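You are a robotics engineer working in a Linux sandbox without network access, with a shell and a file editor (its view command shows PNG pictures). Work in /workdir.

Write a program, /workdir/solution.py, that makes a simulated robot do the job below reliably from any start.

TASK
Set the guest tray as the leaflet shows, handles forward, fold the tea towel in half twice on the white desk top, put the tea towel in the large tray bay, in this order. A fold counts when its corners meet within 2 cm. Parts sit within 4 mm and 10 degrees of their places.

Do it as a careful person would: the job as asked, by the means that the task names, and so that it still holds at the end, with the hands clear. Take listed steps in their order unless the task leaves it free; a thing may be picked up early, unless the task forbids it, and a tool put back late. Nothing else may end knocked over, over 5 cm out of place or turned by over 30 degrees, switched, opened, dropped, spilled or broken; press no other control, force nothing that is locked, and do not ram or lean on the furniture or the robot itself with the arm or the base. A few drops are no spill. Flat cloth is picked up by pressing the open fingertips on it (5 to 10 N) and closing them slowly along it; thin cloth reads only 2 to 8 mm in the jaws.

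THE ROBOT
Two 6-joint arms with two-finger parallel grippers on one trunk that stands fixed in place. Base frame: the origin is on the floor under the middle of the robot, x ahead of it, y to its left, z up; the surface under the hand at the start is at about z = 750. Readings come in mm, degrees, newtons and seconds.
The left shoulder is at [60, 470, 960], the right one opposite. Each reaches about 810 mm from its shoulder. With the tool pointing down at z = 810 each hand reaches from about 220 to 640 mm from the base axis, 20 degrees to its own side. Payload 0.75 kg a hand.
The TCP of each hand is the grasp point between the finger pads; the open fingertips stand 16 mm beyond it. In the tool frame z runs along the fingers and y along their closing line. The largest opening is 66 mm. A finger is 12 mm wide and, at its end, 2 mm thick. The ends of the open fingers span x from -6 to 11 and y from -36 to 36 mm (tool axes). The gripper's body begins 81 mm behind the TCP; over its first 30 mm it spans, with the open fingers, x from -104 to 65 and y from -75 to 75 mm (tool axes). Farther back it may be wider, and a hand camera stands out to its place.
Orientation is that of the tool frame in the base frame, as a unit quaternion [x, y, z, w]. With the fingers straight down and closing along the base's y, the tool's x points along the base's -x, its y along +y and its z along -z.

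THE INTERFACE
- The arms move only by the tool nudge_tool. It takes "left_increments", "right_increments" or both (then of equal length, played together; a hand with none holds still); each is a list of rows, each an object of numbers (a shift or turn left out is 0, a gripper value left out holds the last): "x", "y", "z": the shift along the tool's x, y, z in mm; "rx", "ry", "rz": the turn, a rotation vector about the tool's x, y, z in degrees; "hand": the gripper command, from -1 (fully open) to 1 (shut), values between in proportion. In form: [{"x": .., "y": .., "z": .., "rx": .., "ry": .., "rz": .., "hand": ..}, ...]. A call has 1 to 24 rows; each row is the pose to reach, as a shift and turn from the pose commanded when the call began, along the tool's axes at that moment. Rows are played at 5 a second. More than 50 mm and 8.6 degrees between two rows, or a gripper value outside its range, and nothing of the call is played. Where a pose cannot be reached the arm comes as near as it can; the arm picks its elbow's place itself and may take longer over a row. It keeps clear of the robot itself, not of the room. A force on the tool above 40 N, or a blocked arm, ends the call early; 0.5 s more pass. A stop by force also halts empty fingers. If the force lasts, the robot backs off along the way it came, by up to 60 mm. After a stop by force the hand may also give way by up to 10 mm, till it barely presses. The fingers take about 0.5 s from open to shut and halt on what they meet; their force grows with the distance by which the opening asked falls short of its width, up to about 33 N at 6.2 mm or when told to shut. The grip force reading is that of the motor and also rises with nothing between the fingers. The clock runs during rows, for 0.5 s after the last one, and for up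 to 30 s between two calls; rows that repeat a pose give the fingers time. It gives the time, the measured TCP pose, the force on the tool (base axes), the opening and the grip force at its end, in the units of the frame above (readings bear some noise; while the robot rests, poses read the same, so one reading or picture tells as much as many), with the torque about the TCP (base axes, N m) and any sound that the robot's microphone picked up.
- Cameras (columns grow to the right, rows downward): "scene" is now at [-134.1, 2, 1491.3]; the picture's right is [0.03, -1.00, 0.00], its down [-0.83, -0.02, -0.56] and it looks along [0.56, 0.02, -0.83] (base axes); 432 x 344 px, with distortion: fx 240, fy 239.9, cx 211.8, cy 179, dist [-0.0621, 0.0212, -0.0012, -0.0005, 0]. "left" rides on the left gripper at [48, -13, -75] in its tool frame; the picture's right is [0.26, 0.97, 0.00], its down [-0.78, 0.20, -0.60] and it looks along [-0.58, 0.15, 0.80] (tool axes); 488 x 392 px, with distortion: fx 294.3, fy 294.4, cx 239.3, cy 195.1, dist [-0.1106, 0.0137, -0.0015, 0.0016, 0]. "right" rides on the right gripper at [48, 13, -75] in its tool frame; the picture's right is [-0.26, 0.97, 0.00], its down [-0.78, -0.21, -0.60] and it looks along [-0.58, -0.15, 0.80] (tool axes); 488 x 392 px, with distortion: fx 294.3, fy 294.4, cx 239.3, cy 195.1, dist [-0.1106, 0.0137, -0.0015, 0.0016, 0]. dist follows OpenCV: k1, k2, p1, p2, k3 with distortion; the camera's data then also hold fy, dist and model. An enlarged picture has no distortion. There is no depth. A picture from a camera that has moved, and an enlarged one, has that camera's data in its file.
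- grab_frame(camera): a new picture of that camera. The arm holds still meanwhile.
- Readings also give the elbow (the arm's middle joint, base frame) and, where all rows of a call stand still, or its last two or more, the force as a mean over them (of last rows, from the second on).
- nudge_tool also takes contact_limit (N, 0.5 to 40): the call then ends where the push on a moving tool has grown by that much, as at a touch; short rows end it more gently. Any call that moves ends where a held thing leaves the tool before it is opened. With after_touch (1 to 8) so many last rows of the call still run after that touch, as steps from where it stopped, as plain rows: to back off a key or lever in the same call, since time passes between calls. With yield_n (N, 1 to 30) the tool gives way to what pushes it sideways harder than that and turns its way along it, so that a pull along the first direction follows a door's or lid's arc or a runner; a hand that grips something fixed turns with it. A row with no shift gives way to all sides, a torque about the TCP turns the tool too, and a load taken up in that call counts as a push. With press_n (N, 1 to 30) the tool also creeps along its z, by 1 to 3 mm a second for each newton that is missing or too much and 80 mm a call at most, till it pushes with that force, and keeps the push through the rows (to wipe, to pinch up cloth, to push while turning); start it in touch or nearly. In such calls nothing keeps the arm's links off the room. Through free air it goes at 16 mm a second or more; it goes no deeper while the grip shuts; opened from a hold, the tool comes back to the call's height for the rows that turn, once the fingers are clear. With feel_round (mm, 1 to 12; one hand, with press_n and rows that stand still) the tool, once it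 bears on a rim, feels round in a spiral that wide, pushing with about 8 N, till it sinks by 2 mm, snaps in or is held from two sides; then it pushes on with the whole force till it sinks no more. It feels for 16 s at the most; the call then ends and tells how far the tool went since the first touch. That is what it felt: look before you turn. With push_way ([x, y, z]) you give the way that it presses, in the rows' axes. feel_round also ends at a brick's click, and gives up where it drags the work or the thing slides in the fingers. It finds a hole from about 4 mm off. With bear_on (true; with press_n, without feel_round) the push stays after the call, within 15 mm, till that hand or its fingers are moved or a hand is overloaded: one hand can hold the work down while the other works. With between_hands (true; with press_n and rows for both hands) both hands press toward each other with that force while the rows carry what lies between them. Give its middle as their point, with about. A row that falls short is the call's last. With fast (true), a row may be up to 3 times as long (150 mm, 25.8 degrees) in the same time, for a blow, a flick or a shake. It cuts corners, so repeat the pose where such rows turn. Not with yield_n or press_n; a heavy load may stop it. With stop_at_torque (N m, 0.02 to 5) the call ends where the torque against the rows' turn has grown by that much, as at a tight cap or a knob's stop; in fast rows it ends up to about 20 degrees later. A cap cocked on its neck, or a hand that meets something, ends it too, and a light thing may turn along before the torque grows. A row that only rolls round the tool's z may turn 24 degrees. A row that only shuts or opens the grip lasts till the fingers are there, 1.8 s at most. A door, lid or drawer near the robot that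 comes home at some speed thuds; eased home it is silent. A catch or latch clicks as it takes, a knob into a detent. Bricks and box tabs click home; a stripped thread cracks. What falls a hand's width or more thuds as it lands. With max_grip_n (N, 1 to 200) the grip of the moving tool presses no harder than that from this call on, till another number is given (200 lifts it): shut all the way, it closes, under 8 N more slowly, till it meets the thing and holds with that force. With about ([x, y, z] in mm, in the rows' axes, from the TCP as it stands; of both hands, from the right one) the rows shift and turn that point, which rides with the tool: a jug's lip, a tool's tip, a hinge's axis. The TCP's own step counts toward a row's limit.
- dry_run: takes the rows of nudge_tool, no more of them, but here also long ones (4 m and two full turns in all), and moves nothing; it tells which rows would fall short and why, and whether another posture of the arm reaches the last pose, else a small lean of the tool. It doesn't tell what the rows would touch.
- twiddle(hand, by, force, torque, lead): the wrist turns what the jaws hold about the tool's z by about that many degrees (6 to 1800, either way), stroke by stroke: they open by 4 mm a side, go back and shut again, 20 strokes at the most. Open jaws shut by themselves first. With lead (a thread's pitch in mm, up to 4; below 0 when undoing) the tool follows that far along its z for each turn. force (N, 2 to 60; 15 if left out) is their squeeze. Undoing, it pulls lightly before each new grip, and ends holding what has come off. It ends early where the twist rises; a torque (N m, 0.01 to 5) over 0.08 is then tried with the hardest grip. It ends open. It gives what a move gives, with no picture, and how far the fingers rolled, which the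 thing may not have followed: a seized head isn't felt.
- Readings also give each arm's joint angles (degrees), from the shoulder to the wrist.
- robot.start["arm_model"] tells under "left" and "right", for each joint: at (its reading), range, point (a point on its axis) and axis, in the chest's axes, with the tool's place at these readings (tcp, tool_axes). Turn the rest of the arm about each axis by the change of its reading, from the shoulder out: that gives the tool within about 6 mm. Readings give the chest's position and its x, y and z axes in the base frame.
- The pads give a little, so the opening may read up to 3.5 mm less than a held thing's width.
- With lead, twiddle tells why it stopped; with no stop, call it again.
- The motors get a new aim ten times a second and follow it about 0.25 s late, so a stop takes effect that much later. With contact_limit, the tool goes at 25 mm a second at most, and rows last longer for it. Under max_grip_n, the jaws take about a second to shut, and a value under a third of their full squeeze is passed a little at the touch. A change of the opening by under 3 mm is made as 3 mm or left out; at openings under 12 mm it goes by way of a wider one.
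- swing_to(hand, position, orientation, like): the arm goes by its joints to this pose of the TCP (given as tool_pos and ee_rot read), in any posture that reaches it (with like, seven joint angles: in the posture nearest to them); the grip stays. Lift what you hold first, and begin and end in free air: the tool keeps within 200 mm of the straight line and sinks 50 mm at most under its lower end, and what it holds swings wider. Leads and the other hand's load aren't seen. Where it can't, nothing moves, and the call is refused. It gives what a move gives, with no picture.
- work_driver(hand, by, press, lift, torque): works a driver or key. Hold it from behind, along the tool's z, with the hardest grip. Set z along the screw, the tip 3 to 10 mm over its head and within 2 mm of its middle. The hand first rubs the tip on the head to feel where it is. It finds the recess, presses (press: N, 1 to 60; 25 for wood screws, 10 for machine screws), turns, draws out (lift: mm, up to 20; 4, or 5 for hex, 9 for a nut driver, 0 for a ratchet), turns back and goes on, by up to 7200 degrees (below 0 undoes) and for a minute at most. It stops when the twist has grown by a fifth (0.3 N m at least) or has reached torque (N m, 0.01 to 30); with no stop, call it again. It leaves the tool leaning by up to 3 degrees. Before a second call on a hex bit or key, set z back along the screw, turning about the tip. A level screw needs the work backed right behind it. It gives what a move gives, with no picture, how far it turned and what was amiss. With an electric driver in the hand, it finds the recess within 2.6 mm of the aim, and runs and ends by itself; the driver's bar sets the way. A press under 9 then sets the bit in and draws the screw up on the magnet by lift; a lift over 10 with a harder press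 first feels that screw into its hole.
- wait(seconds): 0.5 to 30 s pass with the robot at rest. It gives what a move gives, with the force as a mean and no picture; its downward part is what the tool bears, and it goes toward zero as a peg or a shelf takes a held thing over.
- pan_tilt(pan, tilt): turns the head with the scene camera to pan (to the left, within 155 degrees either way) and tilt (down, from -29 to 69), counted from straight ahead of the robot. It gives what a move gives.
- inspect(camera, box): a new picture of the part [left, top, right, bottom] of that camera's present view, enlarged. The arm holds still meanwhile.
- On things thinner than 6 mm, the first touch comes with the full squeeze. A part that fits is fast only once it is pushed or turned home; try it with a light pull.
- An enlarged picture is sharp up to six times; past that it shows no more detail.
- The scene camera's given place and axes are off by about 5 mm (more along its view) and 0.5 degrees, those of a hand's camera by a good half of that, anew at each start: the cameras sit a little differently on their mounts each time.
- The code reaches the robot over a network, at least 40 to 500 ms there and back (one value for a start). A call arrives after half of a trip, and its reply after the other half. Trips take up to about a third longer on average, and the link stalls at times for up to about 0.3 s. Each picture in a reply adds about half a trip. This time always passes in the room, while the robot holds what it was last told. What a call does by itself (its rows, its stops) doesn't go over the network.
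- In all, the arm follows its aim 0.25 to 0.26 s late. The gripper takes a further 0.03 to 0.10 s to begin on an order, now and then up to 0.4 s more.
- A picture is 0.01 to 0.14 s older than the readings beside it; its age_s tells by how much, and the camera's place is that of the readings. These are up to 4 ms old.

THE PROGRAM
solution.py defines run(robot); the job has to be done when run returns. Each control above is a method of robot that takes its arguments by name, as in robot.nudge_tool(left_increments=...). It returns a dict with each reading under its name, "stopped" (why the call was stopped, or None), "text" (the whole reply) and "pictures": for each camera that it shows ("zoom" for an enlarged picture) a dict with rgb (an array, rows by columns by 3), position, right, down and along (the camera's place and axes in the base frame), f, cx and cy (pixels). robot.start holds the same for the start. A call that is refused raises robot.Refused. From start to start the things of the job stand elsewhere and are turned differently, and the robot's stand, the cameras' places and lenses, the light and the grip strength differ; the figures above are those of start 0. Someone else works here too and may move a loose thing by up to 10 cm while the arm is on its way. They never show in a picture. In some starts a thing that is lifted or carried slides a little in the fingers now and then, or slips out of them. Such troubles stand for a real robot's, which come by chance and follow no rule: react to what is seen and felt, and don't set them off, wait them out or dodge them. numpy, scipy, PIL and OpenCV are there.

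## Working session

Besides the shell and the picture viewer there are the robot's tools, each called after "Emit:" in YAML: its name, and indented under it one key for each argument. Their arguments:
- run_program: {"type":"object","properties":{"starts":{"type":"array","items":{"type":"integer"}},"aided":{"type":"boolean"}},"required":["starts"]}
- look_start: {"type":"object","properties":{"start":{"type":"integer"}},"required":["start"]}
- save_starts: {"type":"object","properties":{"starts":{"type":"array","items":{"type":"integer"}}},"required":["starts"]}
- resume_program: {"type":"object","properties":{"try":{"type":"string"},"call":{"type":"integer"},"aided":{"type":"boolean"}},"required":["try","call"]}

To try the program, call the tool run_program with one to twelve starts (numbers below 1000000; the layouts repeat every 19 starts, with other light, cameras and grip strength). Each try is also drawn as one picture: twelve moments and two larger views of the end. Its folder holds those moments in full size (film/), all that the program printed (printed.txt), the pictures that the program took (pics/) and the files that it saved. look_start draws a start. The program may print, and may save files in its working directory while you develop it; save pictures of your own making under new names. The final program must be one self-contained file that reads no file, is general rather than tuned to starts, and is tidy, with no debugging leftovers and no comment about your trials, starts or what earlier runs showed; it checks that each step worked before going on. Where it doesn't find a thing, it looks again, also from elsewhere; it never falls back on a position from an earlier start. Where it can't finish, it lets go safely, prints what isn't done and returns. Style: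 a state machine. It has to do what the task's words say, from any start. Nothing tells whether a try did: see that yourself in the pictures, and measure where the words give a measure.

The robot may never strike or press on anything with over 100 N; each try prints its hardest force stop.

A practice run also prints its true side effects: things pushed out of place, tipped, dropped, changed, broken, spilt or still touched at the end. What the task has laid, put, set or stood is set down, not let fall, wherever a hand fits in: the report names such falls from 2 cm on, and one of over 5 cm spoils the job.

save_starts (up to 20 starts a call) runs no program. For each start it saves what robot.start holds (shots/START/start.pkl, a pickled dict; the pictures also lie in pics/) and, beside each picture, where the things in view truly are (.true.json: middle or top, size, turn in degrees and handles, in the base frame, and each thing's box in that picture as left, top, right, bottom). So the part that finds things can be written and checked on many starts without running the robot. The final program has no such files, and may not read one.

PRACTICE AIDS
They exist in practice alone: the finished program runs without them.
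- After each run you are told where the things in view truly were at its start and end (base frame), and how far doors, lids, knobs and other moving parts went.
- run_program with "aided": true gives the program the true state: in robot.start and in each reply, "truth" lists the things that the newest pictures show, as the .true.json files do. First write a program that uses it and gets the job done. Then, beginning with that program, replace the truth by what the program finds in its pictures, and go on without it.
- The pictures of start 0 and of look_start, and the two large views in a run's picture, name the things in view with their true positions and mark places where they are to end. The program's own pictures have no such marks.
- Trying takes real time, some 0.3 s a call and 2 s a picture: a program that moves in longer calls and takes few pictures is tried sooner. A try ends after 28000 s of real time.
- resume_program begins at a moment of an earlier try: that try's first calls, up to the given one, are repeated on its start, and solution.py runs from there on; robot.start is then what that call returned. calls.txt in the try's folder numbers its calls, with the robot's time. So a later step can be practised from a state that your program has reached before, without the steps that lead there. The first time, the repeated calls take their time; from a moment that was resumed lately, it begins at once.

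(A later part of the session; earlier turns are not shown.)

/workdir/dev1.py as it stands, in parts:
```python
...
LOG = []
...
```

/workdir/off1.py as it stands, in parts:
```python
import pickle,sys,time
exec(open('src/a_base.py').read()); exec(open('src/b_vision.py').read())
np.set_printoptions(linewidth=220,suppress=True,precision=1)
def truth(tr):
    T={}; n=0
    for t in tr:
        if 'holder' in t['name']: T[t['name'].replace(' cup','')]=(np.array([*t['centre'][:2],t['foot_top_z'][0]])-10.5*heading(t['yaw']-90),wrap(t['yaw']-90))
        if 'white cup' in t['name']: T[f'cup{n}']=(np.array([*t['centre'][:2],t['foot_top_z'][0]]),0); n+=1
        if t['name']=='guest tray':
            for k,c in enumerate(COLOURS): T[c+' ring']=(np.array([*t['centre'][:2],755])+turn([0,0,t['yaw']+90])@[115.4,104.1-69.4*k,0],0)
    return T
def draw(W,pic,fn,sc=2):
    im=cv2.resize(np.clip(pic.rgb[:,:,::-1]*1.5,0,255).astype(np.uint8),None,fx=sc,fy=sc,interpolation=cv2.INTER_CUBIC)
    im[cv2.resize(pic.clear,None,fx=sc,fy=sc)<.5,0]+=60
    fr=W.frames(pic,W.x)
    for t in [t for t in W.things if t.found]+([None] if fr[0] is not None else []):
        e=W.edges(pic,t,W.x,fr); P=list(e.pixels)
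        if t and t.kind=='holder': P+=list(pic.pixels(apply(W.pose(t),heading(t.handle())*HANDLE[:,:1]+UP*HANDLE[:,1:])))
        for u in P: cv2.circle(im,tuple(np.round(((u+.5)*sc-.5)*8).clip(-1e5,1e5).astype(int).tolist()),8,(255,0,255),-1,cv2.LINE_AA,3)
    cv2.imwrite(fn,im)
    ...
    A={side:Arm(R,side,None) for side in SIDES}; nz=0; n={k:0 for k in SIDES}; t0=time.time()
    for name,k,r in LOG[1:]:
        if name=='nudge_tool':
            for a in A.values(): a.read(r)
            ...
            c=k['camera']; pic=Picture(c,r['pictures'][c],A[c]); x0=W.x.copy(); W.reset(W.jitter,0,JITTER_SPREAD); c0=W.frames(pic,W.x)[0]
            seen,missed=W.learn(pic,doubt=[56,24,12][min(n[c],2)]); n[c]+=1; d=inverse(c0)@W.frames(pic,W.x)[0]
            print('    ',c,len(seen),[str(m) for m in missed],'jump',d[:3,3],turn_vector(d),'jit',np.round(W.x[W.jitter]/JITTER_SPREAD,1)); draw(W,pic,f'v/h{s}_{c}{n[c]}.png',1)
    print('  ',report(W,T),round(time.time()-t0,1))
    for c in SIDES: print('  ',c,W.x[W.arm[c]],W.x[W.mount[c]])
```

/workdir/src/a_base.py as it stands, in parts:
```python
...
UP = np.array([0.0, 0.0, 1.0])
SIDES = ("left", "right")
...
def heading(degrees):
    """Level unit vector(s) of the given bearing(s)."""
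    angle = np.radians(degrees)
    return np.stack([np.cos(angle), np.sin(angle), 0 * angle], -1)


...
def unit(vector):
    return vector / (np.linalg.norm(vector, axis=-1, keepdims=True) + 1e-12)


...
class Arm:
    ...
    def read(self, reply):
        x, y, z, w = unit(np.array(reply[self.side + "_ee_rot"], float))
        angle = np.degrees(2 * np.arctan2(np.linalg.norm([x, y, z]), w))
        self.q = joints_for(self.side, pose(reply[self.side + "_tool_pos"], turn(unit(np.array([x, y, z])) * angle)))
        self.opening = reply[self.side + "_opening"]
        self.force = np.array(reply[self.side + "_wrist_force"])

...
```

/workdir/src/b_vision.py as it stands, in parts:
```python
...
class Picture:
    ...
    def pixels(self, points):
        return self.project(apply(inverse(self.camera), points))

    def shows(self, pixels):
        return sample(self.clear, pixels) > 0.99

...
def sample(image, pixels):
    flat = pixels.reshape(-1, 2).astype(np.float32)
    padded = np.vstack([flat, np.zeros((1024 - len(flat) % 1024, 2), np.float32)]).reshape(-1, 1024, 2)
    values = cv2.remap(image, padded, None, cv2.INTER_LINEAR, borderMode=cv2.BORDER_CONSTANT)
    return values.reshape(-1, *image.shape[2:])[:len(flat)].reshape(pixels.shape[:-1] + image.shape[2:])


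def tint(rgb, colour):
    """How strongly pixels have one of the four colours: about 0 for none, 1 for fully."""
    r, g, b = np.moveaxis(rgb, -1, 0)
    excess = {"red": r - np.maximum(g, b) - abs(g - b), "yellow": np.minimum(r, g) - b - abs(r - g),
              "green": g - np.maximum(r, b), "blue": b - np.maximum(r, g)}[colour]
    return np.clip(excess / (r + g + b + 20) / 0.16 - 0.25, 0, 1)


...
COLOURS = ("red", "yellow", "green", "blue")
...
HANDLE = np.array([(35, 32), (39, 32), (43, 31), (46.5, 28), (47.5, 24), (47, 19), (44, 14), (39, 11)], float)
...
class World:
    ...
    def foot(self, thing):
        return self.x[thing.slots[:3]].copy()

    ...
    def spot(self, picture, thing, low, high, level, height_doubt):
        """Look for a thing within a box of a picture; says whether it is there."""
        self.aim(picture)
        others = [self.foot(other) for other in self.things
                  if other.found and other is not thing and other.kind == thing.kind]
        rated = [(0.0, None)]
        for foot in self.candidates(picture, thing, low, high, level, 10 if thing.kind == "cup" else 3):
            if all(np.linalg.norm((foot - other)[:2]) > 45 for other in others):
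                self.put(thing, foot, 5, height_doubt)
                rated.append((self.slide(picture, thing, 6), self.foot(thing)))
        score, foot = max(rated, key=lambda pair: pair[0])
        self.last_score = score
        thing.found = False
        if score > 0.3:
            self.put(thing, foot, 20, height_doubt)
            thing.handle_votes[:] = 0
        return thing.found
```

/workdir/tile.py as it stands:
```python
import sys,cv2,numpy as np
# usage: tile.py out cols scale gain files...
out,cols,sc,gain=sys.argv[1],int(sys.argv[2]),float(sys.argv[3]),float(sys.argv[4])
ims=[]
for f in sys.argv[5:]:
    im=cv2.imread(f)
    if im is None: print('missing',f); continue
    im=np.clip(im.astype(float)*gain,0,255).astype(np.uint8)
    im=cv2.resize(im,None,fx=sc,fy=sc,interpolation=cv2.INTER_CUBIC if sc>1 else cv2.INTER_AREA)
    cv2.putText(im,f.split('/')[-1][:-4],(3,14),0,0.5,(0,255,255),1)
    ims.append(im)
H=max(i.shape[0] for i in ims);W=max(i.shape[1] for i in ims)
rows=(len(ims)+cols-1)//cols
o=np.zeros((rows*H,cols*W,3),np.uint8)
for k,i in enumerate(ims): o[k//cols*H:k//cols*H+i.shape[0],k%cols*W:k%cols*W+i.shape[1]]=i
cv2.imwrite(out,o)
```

View /workdir/v/a.png

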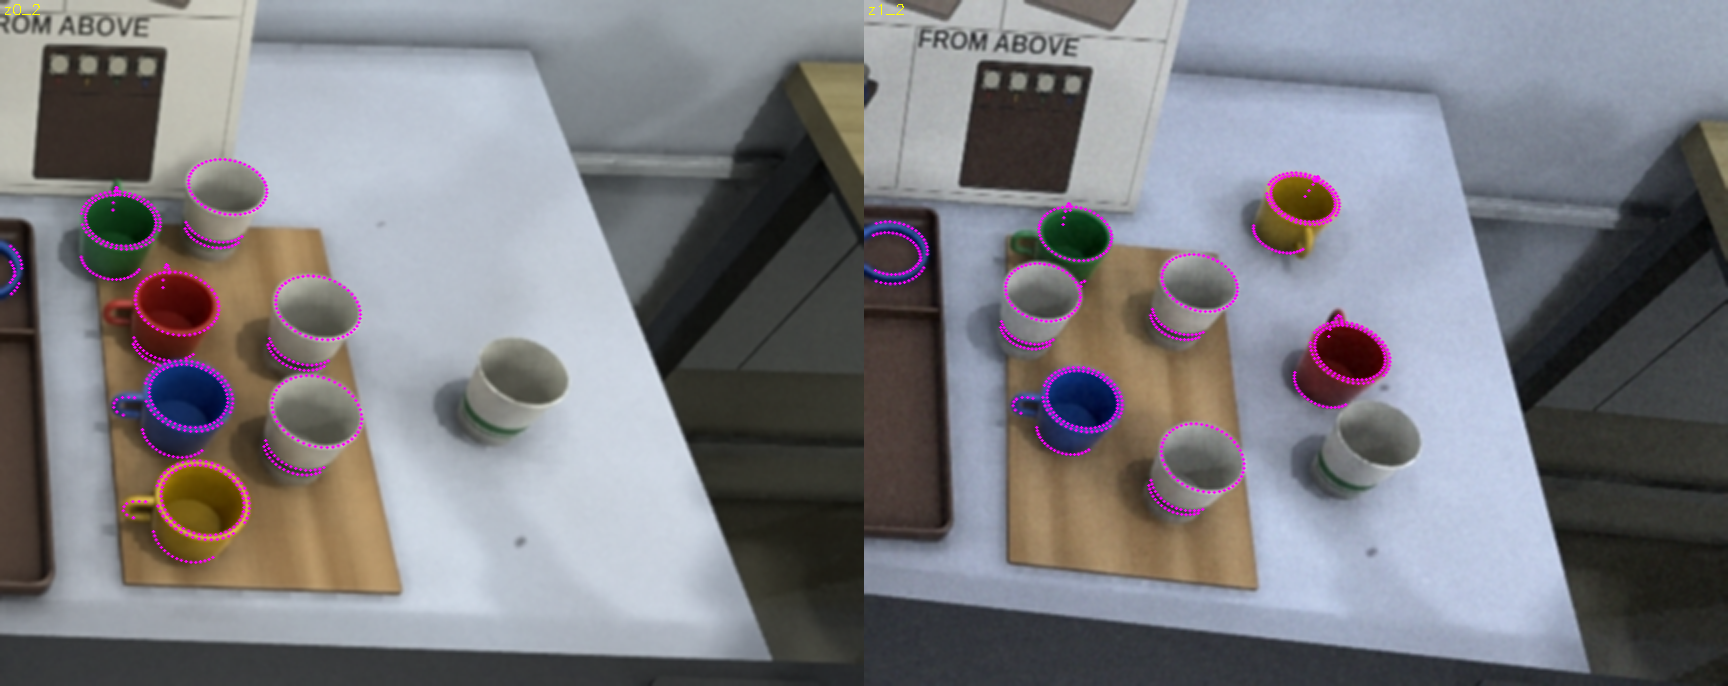

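View /workdir/v/b.png

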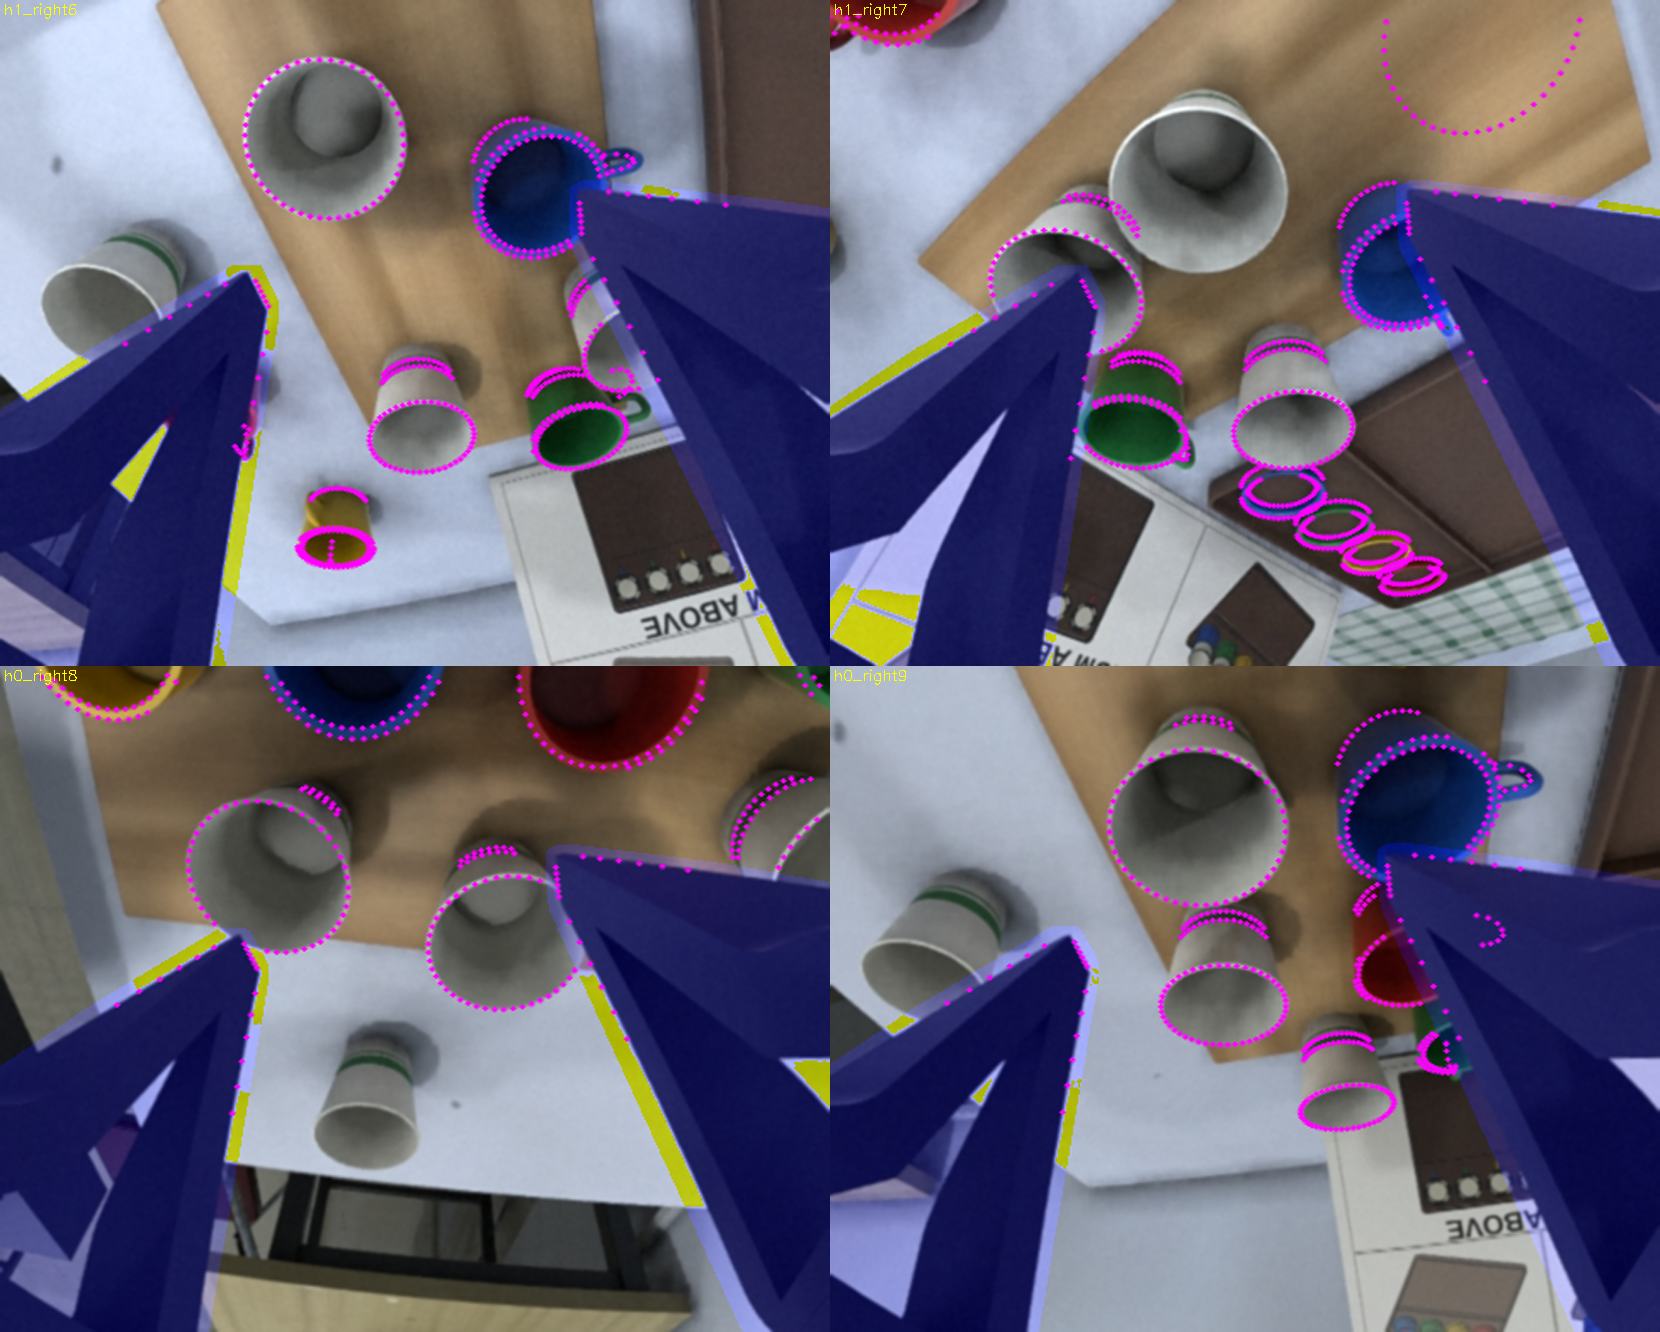

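```bash
cd /workdir; python3 - <<'E'
import re
s=open('src/b_vision.py').read()
s=s.replace('''if other.found and other is not thing and other.kind == thing.kind]''','''if other.found and other is not thing and (other.kind == "ring") == (thing.kind == "ring")]''')
open('src/b_vision.py','w').write(s)
s=open('off1.py').read()
s=s.replace("115.4,104.1-69.4*k","117.6,105-70*k").replace("im[cv2.resize(pic.clear,None,fx=sc,fy=sc)<.5,0]+=60","im[cv2.resize(pic.clear,None,fx=sc,fy=sc)<.5,0]|=64")
s=s.replace("    for name,k,r in LOG[1:]:","    PICS=[]\n    for name,k,r in LOG[1:]:").replace("n[c]+=1;","n[c]+=1; PICS.append((pic,seen));")
s=s.replace("    for c in SIDES: print","    pickle.dump((W,PICS,T),open(f'v/W{s}.pkl','wb'))\n    print('rings',np.array([W.foot(t)-T[str(t)][0] for t in W.rings]).ravel())\n    for c in SIDES: print")
open('off1.py','w').write(s)
E
python3 off1.py 0 1 2 3 4 5 6 7 8 9 | grep -v '^     '
cat > off2.py <<'E'
from off1 import *
acc={c:[] for c in COLOURS}
r,z=np.meshgrid(np.arange(20,60,.25),np.arange(45,0,-.25))
for s in range(10):
    W,PICS,T=pickle.load(open(f'v/W{s}.pkl','rb'))
    for pic,seen in PICS:
        for t in seen:
            if t.kind!='holder' or pic.name!='right': continue
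            d=heading(T[str(t)][1]); P=W.foot(t)+r[...,None]*d+z[...,None]*UP; eye=pic.camera[:3,3]; v=unit(eye-P[90,100])
            if abs(v@np.cross(d,UP))<.6 or np.linalg.norm(eye-P[90,100])>330: continue
            ok=pic.shows(pic.pixels(P))
            if ok.mean()>.99: acc[t.colour].append(tint(sample(pic.rgb,pic.pixels(P)),t.colour))
im=np.hstack([np.mean(a,0) for a in acc.values()]); print([len(a) for a in acc.values()])
im=cv2.cvtColor(cv2.resize((im*255).astype(np.uint8),None,fx=2.5,fy=2.5),cv2.COLOR_GRAY2BGR)
for k in range(4):
    for a,b in HANDLE: cv2.circle(im,(int((a-20)*10+400*k),int((45-b)*10)),3,(0,0,255),-1)
cv2.imwrite('v/a.png',im)
E
python3 off2.py
```

```text
0 scores [92. 92. 85. 97.] missed []
0 scores [85. 86. 74. 92. 56. 49. 46. 44.] missed []
   off [ 3.   4.5 -2.5] dev [1.2 1.5 2.2 2.9 2.1 0.4 3.3 0.8 0.7 1.4 1.8 8.7] z [-3.3 -3.2 -3.8 -3.  -3.8 -2.6 -2.4  4.8] handles [-5.4 -3.5 -1.1 -4.7]
   off [-2.2  1.4 -0.3] dev [2.  2.1 2.4 2.9 0.8 0.2 0.8 0.4 0.1 0.4 1.  0.7] z [-0.3 -0.4 -0.2 -0.4 -0.8 -0.8 -0.5 -0. ] handles [-3.2 -3.5 -1.4 -1.7] 6.8
rings [-3.7  2.6  0.  -3.5  3.1  0.  -3.2  3.6 -0.1 -3.1  4.2 -0. ]
   left [-1.2 -0.1 -0.1  2.5  1.5  0.2 -0.  -0.  -0.   0.   5.7  4.7 -0.6  0.4  0.2 -0.1] [-3.   1.7  3.8 -0.1  0.  -0.1]
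   right [-0.5  0.6 -0.3  1.1  3.6 -1.9 -0.  -0.2  0.  -0.   5.4  1.8 -1.   0.2  0.  -0.1] [ 1.6 -1.  -1.1 -0.1 -0.2  0.2]
1 scores [92. 93. 85. 96.] missed []
1 scores [77. 80. 67. 90. 66. 56. 52. 51.] missed []
   off [-0.2 -9.4 -0. ] dev [1.5 1.9 2.5 3.1 2.6 1.2 2.9 1.5 1.9 0.9 1.6 7. ] z [ 1.8  0.7 -2.4 -3.  -3.8 -2.7 -2.8  4.2] handles [ -3.6 147.   -4.   -3.9]
   off [ 1.6 -5.1 -0.7] dev [1.6 1.9 2.3 2.9 1.  3.4 1.3 0.2 0.6 0.3 0.5 1. ] z [-0.5 -1.4 -0.5 -0.8 -1.2 -1.8 -0.9 -0.9] handles [ -4.4 147.   -6.   -2.4] 6.8
rings [ 0.5 -3.9  0.   0.9 -3.4 -0.   1.2 -2.8 -0.   1.5 -2.1  0. ]
   left [-0.2 -0.3  0.1  0.1 -0.7 -0.9 -0.  -0.  -0.   0.   1.4 -1.9 -0.9  0.4  0.  -0. ] [ 0.4 -0.1  2.7  0.2 -0.1  0. ]
   right [-0.7  0.3  0.4  2.  -2.2  0.9 -0.  -0.1 -0.   0.  -6.1 -6.2  0.1  0.  -0.4 -0.1] [-1.9 -0.6  2.6  0.4  0.3  0.1]
2 scores [93. 93. 87. 97.] missed []
2 scores [81. 86. 68. 92. 56. 54. 49. 43.] missed []
   off [ 8. -3. -0.] dev [3.3 1.7 0.2 1.6 3.1 1.2 4.1 2.4 1.  1.  7.5 6.7] z [-2.5 -3.1  2.3 -3.5 -2.5 -3.4  5.1  3.4] handles [-4.4 -2.9 45.  -4.4]
   off [ 3.1 -2.3 -0.4] dev [0.9 1.5 2.3 3.2 0.6 0.1 0.7 0.3 0.1 0.1 0.2 2.8] z [-0.3 -0.8 -0.8 -0.6 -1.2 -1.  -0.8  1.6] handles [-3.1 -2.6  3.  -1.6] 6.6
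rings [ 2.2 -2.7  0.   1.6 -2.2  0.   1.  -1.5 -0.   0.4 -0.7  0. ]
   left [-0.1 -0.8  0.5 -0.8  1.1 -0.9 -0.   0.   0.   0.  11.4  1.6  0.1  0.3  0.2 -0. ] [-1.   0.5  1.5  0.   0.3 -0.2]
   right [ 1.1 -0.4 -0.7 -4.5 -0.1 -3.2 -0.   0.   0.   0.  -1.3  2.3 -2.5 -0.2  0.5  0.1] [-2.9 -1.3  2.4  0.   0.  -0.1]
3 scores [92. 92. 88. 97.] missed []
3 scores [79. 86. 83. 92. 58. 55. 48. 45.] missed []
   off [ 4.3  6.7 -0.9] dev [2.1 2.3 2.5 3.  0.7 2.2 3.6 2.9 2.6 1.7 2.2 3.6] z [ 2.  -2.7 -3.2 -3.3 -3.3 -1.8 -2.1  3.2] handles [ 0.6 -3.2 -3.  -3.7]
   off [ 4.1  1.3 -1.2] dev [2.8 2.9 3.1 3.6 2.  0.2 1.3 0.2 0.7 0.6 1.3 1.1] z [-1.2 -1.3 -1.1 -1.2 -2.1 -2.  -1.8 -1.3] handles [ 2.5 -3.2 -3.  -2. ] 6.6
rings [ 1.8  2.9  0.   1.9  3.2  0.   2.2  3.8 -0.1  2.4  4.5  0. ]
   left [ -0.8  -0.9  -0.7   2.2  -1.5   2.2   0.1  -0.   -0.   -0.1  -4.    1.2 -11.1  -0.6  -0.3   0. ] [0.1 1.3 2.  0.1 0.2 0.3]
   right [ 1.1 -0.1 -0.1 -3.9  0.  -3.6 -0.  -0.   0.   0.   3.4  5.3 -1.  -0.5 -0.1  0.1] [-0.3  0.8 -3.4 -0.1  0.1  0.1]
4 scores [93. 94. 86. 97.] missed []
4 scores [77. 85. 74. 91. 55. 54. 49. 46.] missed []
   off [ 6.4 -1.7  0. ] dev [0.9 1.4 2.  2.4 0.9 0.4 5.2 2.7 2.1 1.3 3.4 1.4] z [ 2.   0.2 -3.1 -3.  -2.9 -1.8 -3.5  2.5] handles [ 2.  -5.  -2.9 -3.3]
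   off [ 6.1 -1.3 -0.6] dev [2.4 2.6 2.8 3.2 3.3 1.2 1.4 0.1 0.4 1.  1.1 1.3] z [-0.9 -0.6 -0.5 -0.9 -1.2 -1.7 -1.4 -0.2] handles [ 7.5 -5.  -4.  -1.6] 6.5
rings [ 4.  -0.1  0.1  4.1  0.3 -0.   4.1  0.7 -0.1  4.1  1.1 -0. ]
   left [ 0.1 -0.3  0.2  0.7 -1.3 -0.2 -0.  -0.   0.   0.  -1.3 -0.  -0.2  0.2  0.2  0. ] [ 1.1 -2.3  1.2  0.1  0.2  0.1]
   right [-0.3 -0.   0.6  2.4 -1.6  0.6  0.  -0.3 -0.  -0.1  0.9 -5.3 -0.3  0.3  0.3 -0.1] [ 1.1 -0.2  7.4 -0.3 -0.2  0.4]
5 scores [91. 92. 86. 97.] missed []
5 scores [84. 88. 83. 73. 60. 52. 44. 43.] missed []
   off [ -0.5 -11.4  -0. ] dev [1.6 0.2 1.  2.2 2.8 0.7 2.6 5.3 0.2 5.9 1.8 6.6] z [-3.4 -1.9 -2.4  3.1 -2.9  3.3 -2.   3.4] handles [-4.5 -4.  -4.3  4.7]
   off [ 3.  -6.7 -0.5] dev [1.7 0.8 0.6 1.6 0.9 1.  1.3 0.8 0.7 1.1 1.3 2.4] z [-0.5 -0.6 -0.3 -0.5 -0.8 -0.8 -1.2 -1. ] handles [-4.   0.2 -4.1  4.2] 6.3
rings [ 4.6 -7.3  0.   3.8 -6.7 -0.   3.  -6.1 -0.   2.1 -5.3  0. ]
   left [ 0.4 -0.5  0.2 -2.2 -2.1  4.3  0.  -0.  -0.  -0.  -0.2 -1.9 -0.6  0.1 -0.   0. ] [ 1.1 -1.1 -3.   0.1 -0.1  0.1]
   right [-1.3  0.7 -0.6  3.3 -1.8  3.8 -0.  -0.   0.   0.1 -7.9 -8.2 -0.6  0.3 -0.2 -0.1] [-0.7 -1.3  1.   0.4 -0.1  0.2]
6 scores [92. 92. 84. 96.] missed []
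6 scores [79. 85. 78. 92. 55. 48. 48. 42.] missed []
   off [ 0.8 -2.  -0. ] dev [1.7 0.9 0.7 1.3 3.8 0.4 2.7 2.  0.9 1.2 3.6 5.9] z [ 1.4 -2.1 -3.  -3.2 -2.4 -1.8  1.9  4.1] handles [-3.4 -3.4  0.5 -3.5]
   off [ 1.9 -3.2 -0.5] dev [1.2 0.6 0.6 1.3 1.6 0.4 0.8 0.5 0.6 0.5 3.1 2.1] z [-0.6 -0.7 -0.5 -0.6 -1.6 -0.9  0.1 -0.9] handles [-4.  -2.5  1.4 -1.6] 6.7
rings [ 3.  -3.7  0.   2.5 -3.2 -0.   2.  -2.6 -0.   1.4 -2.   0. ]
   left [ 0.7 -0.3 -0.1 -3.3 -2.  -2.8 -0.   0.  -0.   0.  -0.1  3.5  0.1 -0.1  0.2  0. ] [-1.   2.2  5.6 -0.1  0.2 -0.3]
   right [-0.3  0.6 -0.1 -0.1 -0.7  0.5 -0.  -0.1 -0.   0.  -3.4 -1.1  0.2 -0.1 -0.2 -0. ] [-1.7 -0.5  1.6  0.   0.2  0.1]
7 scores [92. 93. 84. 97.] missed []
7 scores [80. 85. 61. 86. 55. 54. 42. 38.] missed []
   off [ 6.4 -2.2 -1.1] dev [1.9 2.  2.4 2.7 3.9 0.6 0.3 1.7 3.1 2.9 2.5 4.2] z [-3.2 -2.8  2.  -3.4 -3.5 -3.1 -2.2  4.6] handles [-4.7 -3.5 -2.1  3.9]
   off [ 4.  -1.1 -0.1] dev [1.5 1.6 1.9 2.5 1.2 0.6 1.8 0.8 0.6 1.  1.2 0.9] z [-0.2 -0.8  0.2 -0.5 -0.5 -0.7 -0.6  0. ] handles [ -3.2  -3.5 -33.    2.8] 6.5
rings [ 2.6 -0.7  0.   2.7 -0.2 -0.   2.7  0.3 -0.   2.7  1.   0. ]
   left [-0.5 -0.1  0.1  2.3 -0.   0.9 -0.  -0.  -0.   0.   2.6 -2.7 -0.3  0.4 -0.1 -0. ] [ 1.6 -2.6  3.6 -0.1  0.1 -0.1]
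   right [ 0.6  0.4 -0.4 -2.2  0.2 -2.1 -0.  -0.   0.   0.   2.5 -0.2  0.4 -0.3  0.   0. ] [ 1.  -1.   0.2  0.1 -0.   0. ]
8 scores [91. 93. 84. 96.] missed []
8 scores [81. 85. 78. 90. 50. 49. 43. 42.] missed []
   off [ 2.4 -0.3 -0. ] dev [1.3 0.4 1.  2.  3.5 0.9 4.  2.5 4.6 0.5 6.  4.7] z [-3.3 -2.5 -3.6 -2.9  3.5 -1.4  4.8  3.8] handles [-1.  -2.3  1.4  1. ]
   off [ 1.5 -4.7 -0.5] dev [1.1 0.2 0.7 1.7 1.2 0.3 1.5 1.1 2.2 0.3 0.6 1.8] z [-1.  -1.9 -0.7 -1.4 -0.1 -2.  -2.  -0.3] handles [ 3.4 -1.   2.8  0.3] 6.3
rings [ 2.4 -5.4  0.   1.7 -4.7 -0.   0.9 -4.3 -0.   0.2 -3.6  0. ]
   left [-1.4 -0.   0.7 -1.7 -3.6 -0.5 -0.2  0.1  0.   0.2  5.3 12.7 13.9  2.1  0.6  0.3] [ 0.2 -2.1  0.5  0.3 -0.2  0.3]
   right [-0.6 -0.  -0.6  1.3  1.1 -2.3 -0.  -0.1 -0.  -0.1 -0.1 -4.8 -5.5  0.1  0.2 -0. ] [-2.1  0.7  1.9 -0.  -0.1  0.1]
9 scores [92. 92. 84. 96.] missed []
9 scores [82. 87. 83. 92. 53. 51. 42. 40.] missed []
   off [-2.2  1.7 -2. ] dev [0.2 0.9 2.1 3.1 2.3 0.4 2.7 1.8 0.3 0.6 6.  0.1] z [-3.4 -2.4 -3.1 -3.7 -2.5 -2.3  4.  -1.7] handles [-3.8 -2.4 -3.5 -3.1]
   off [ 0.9 -0.9 -1. ] dev [0.6 1.4 2.2 3.1 0.7 0.2 0.9 0.2 0.4 0.7 0.4 0.7] z [-1.1 -1.5 -0.7 -1.  -1.9 -2.2 -1.  -1.3] handles [-2.6 -2.4 -4.3 -1.1] 6.7
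rings [ 0.3 -0.8  0.  -0.3 -0.3 -0.  -0.9  0.3 -0.  -1.5  1.  -0. ]
   left [ 0.4 -0.2  0.1 -1.5 -0.2  2.  -0.  -0.   0.  -0.   0.6  2.9  1.8  0.5  0.3  0. ] [-2.   2.9 -1.3  0.3  0.1  0.2]
   right [ 1.3  0.4 -0.  -4.7 -1.5  3.4 -0.  -0.1  0.   0.  -5.6  2.7 -0.5 -0.3 -0.2  0.1] [-0.6  0.7 -2.2  0.3 -0.2  0.3]
numpy/_core/fromnumeric.py:3860: RuntimeWarning: Mean of empty slice.
  return _methods._mean(a, axis=axis, dtype=dtype,
numpy/_core/_methods.py:144: RuntimeWarning: invalid value encountered in scalar divide
  ret = ret.dtype.type(ret / rcount)
Traceback (most recent call last):
  File "/workdir/off2.py", line 13, in <module>
    im=np.hstack([np.mean(a,0) for a in acc.values()]); print([len(a) for a in acc.values()])
ValueError: all the input arrays must have same number of dimensions, but the array at index 0 has 2 dimension(s) and the array at index 3 has 1 dimension(s)
```

View /workdir/v/a.png

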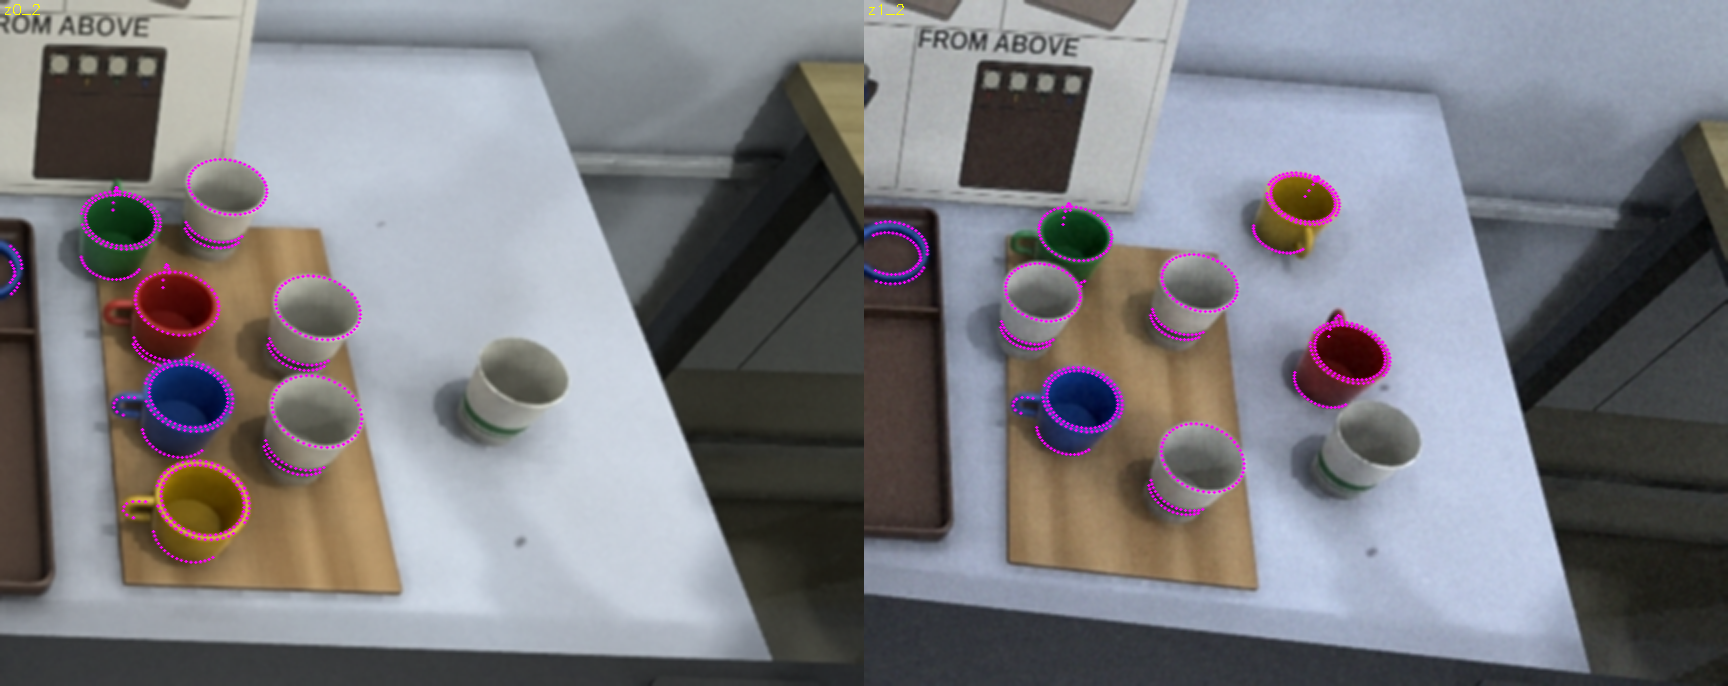

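```bash
cd /workdir; sed -i 's/<.6 or/<.45 or/; s/ok.mean()>.99/ok.mean()>.9/; s/im=np.hstack(\[np.mean(a,0) for a in acc.values()\])/im=np.hstack([np.mean(a,0) if a else 0*r for a in acc.values()])/' off2.py; python3 off2.py; sed -i 's/117.6,105-70\*k/116.5,104.1-69.4*k/' off1.py; python3 off1.py 3 8 | grep '^     left'; python3 tile.py v/b.png 4 1.0 1.0 v/h8_left[1-4].png v/h3_left[1-4].png
```

```text
[10, 2, 21, 7]
     left 2 ['blue ring'] jump [-6.  -2.   3.2] [ 0.1 -3.   3.1] jit [ 0.  0.  0.  0. -0.  0.]
     left 5 [] jump [-4.3 -1.3  0.8] [ 0.  -0.9  0.4] jit [-0.5 -0.  -0.2 -0.1 -0.6  0.3]
     left 11 [] jump [-0.4 -3.  -2.4] [ 0.3  0.1 -0.1] jit [-0.7 -0.5  0.   0.2  0.   0.7]
     left 4 [] jump [-1.3  0.5 -2. ] [ 0.4  0.1 -0.2] jit [-0.5  0.7  0.2  0.6  0.3 -1.1]
     left 5 [] jump [-2.3  1.5 -0.8] [-0.2 -0.2  0.2] jit [-1.8  0.7 -1.5 -0.4 -1.1  0.9]
     left 2 [] jump [ 2.8 -1.4 -9.6] [ 1.8 -0.5  0.4] jit [ 0.  0.  0.  0. -0.  0.]
     left 4 ['white cup'] jump [ 4.1  5.2 -0. ] [-0.2 -0.4  0.1] jit [ 0.2  0.3  0.2 -0.3  0.3 -0.1]
     left 10 ['white cup'] jump [-1.   4.1  2.1] [-0.5 -0.2 -1. ] jit [ 0.9  2.6  0.2 -0.5  0.  -1.9]
     left 4 [] jump [ 4.  -0.9  2.1] [-0.3  0.   0.3] jit [ 1.7 -1.3 -0.  -0.5  0.2  2.2]
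     left 4 ['green holder'] jump [ 2.1 -1.7  3.1] [-0.1  0.3  0.2] jit [ 3.8 -0.2  2.5 -0.6  2.2 -0.6]
```

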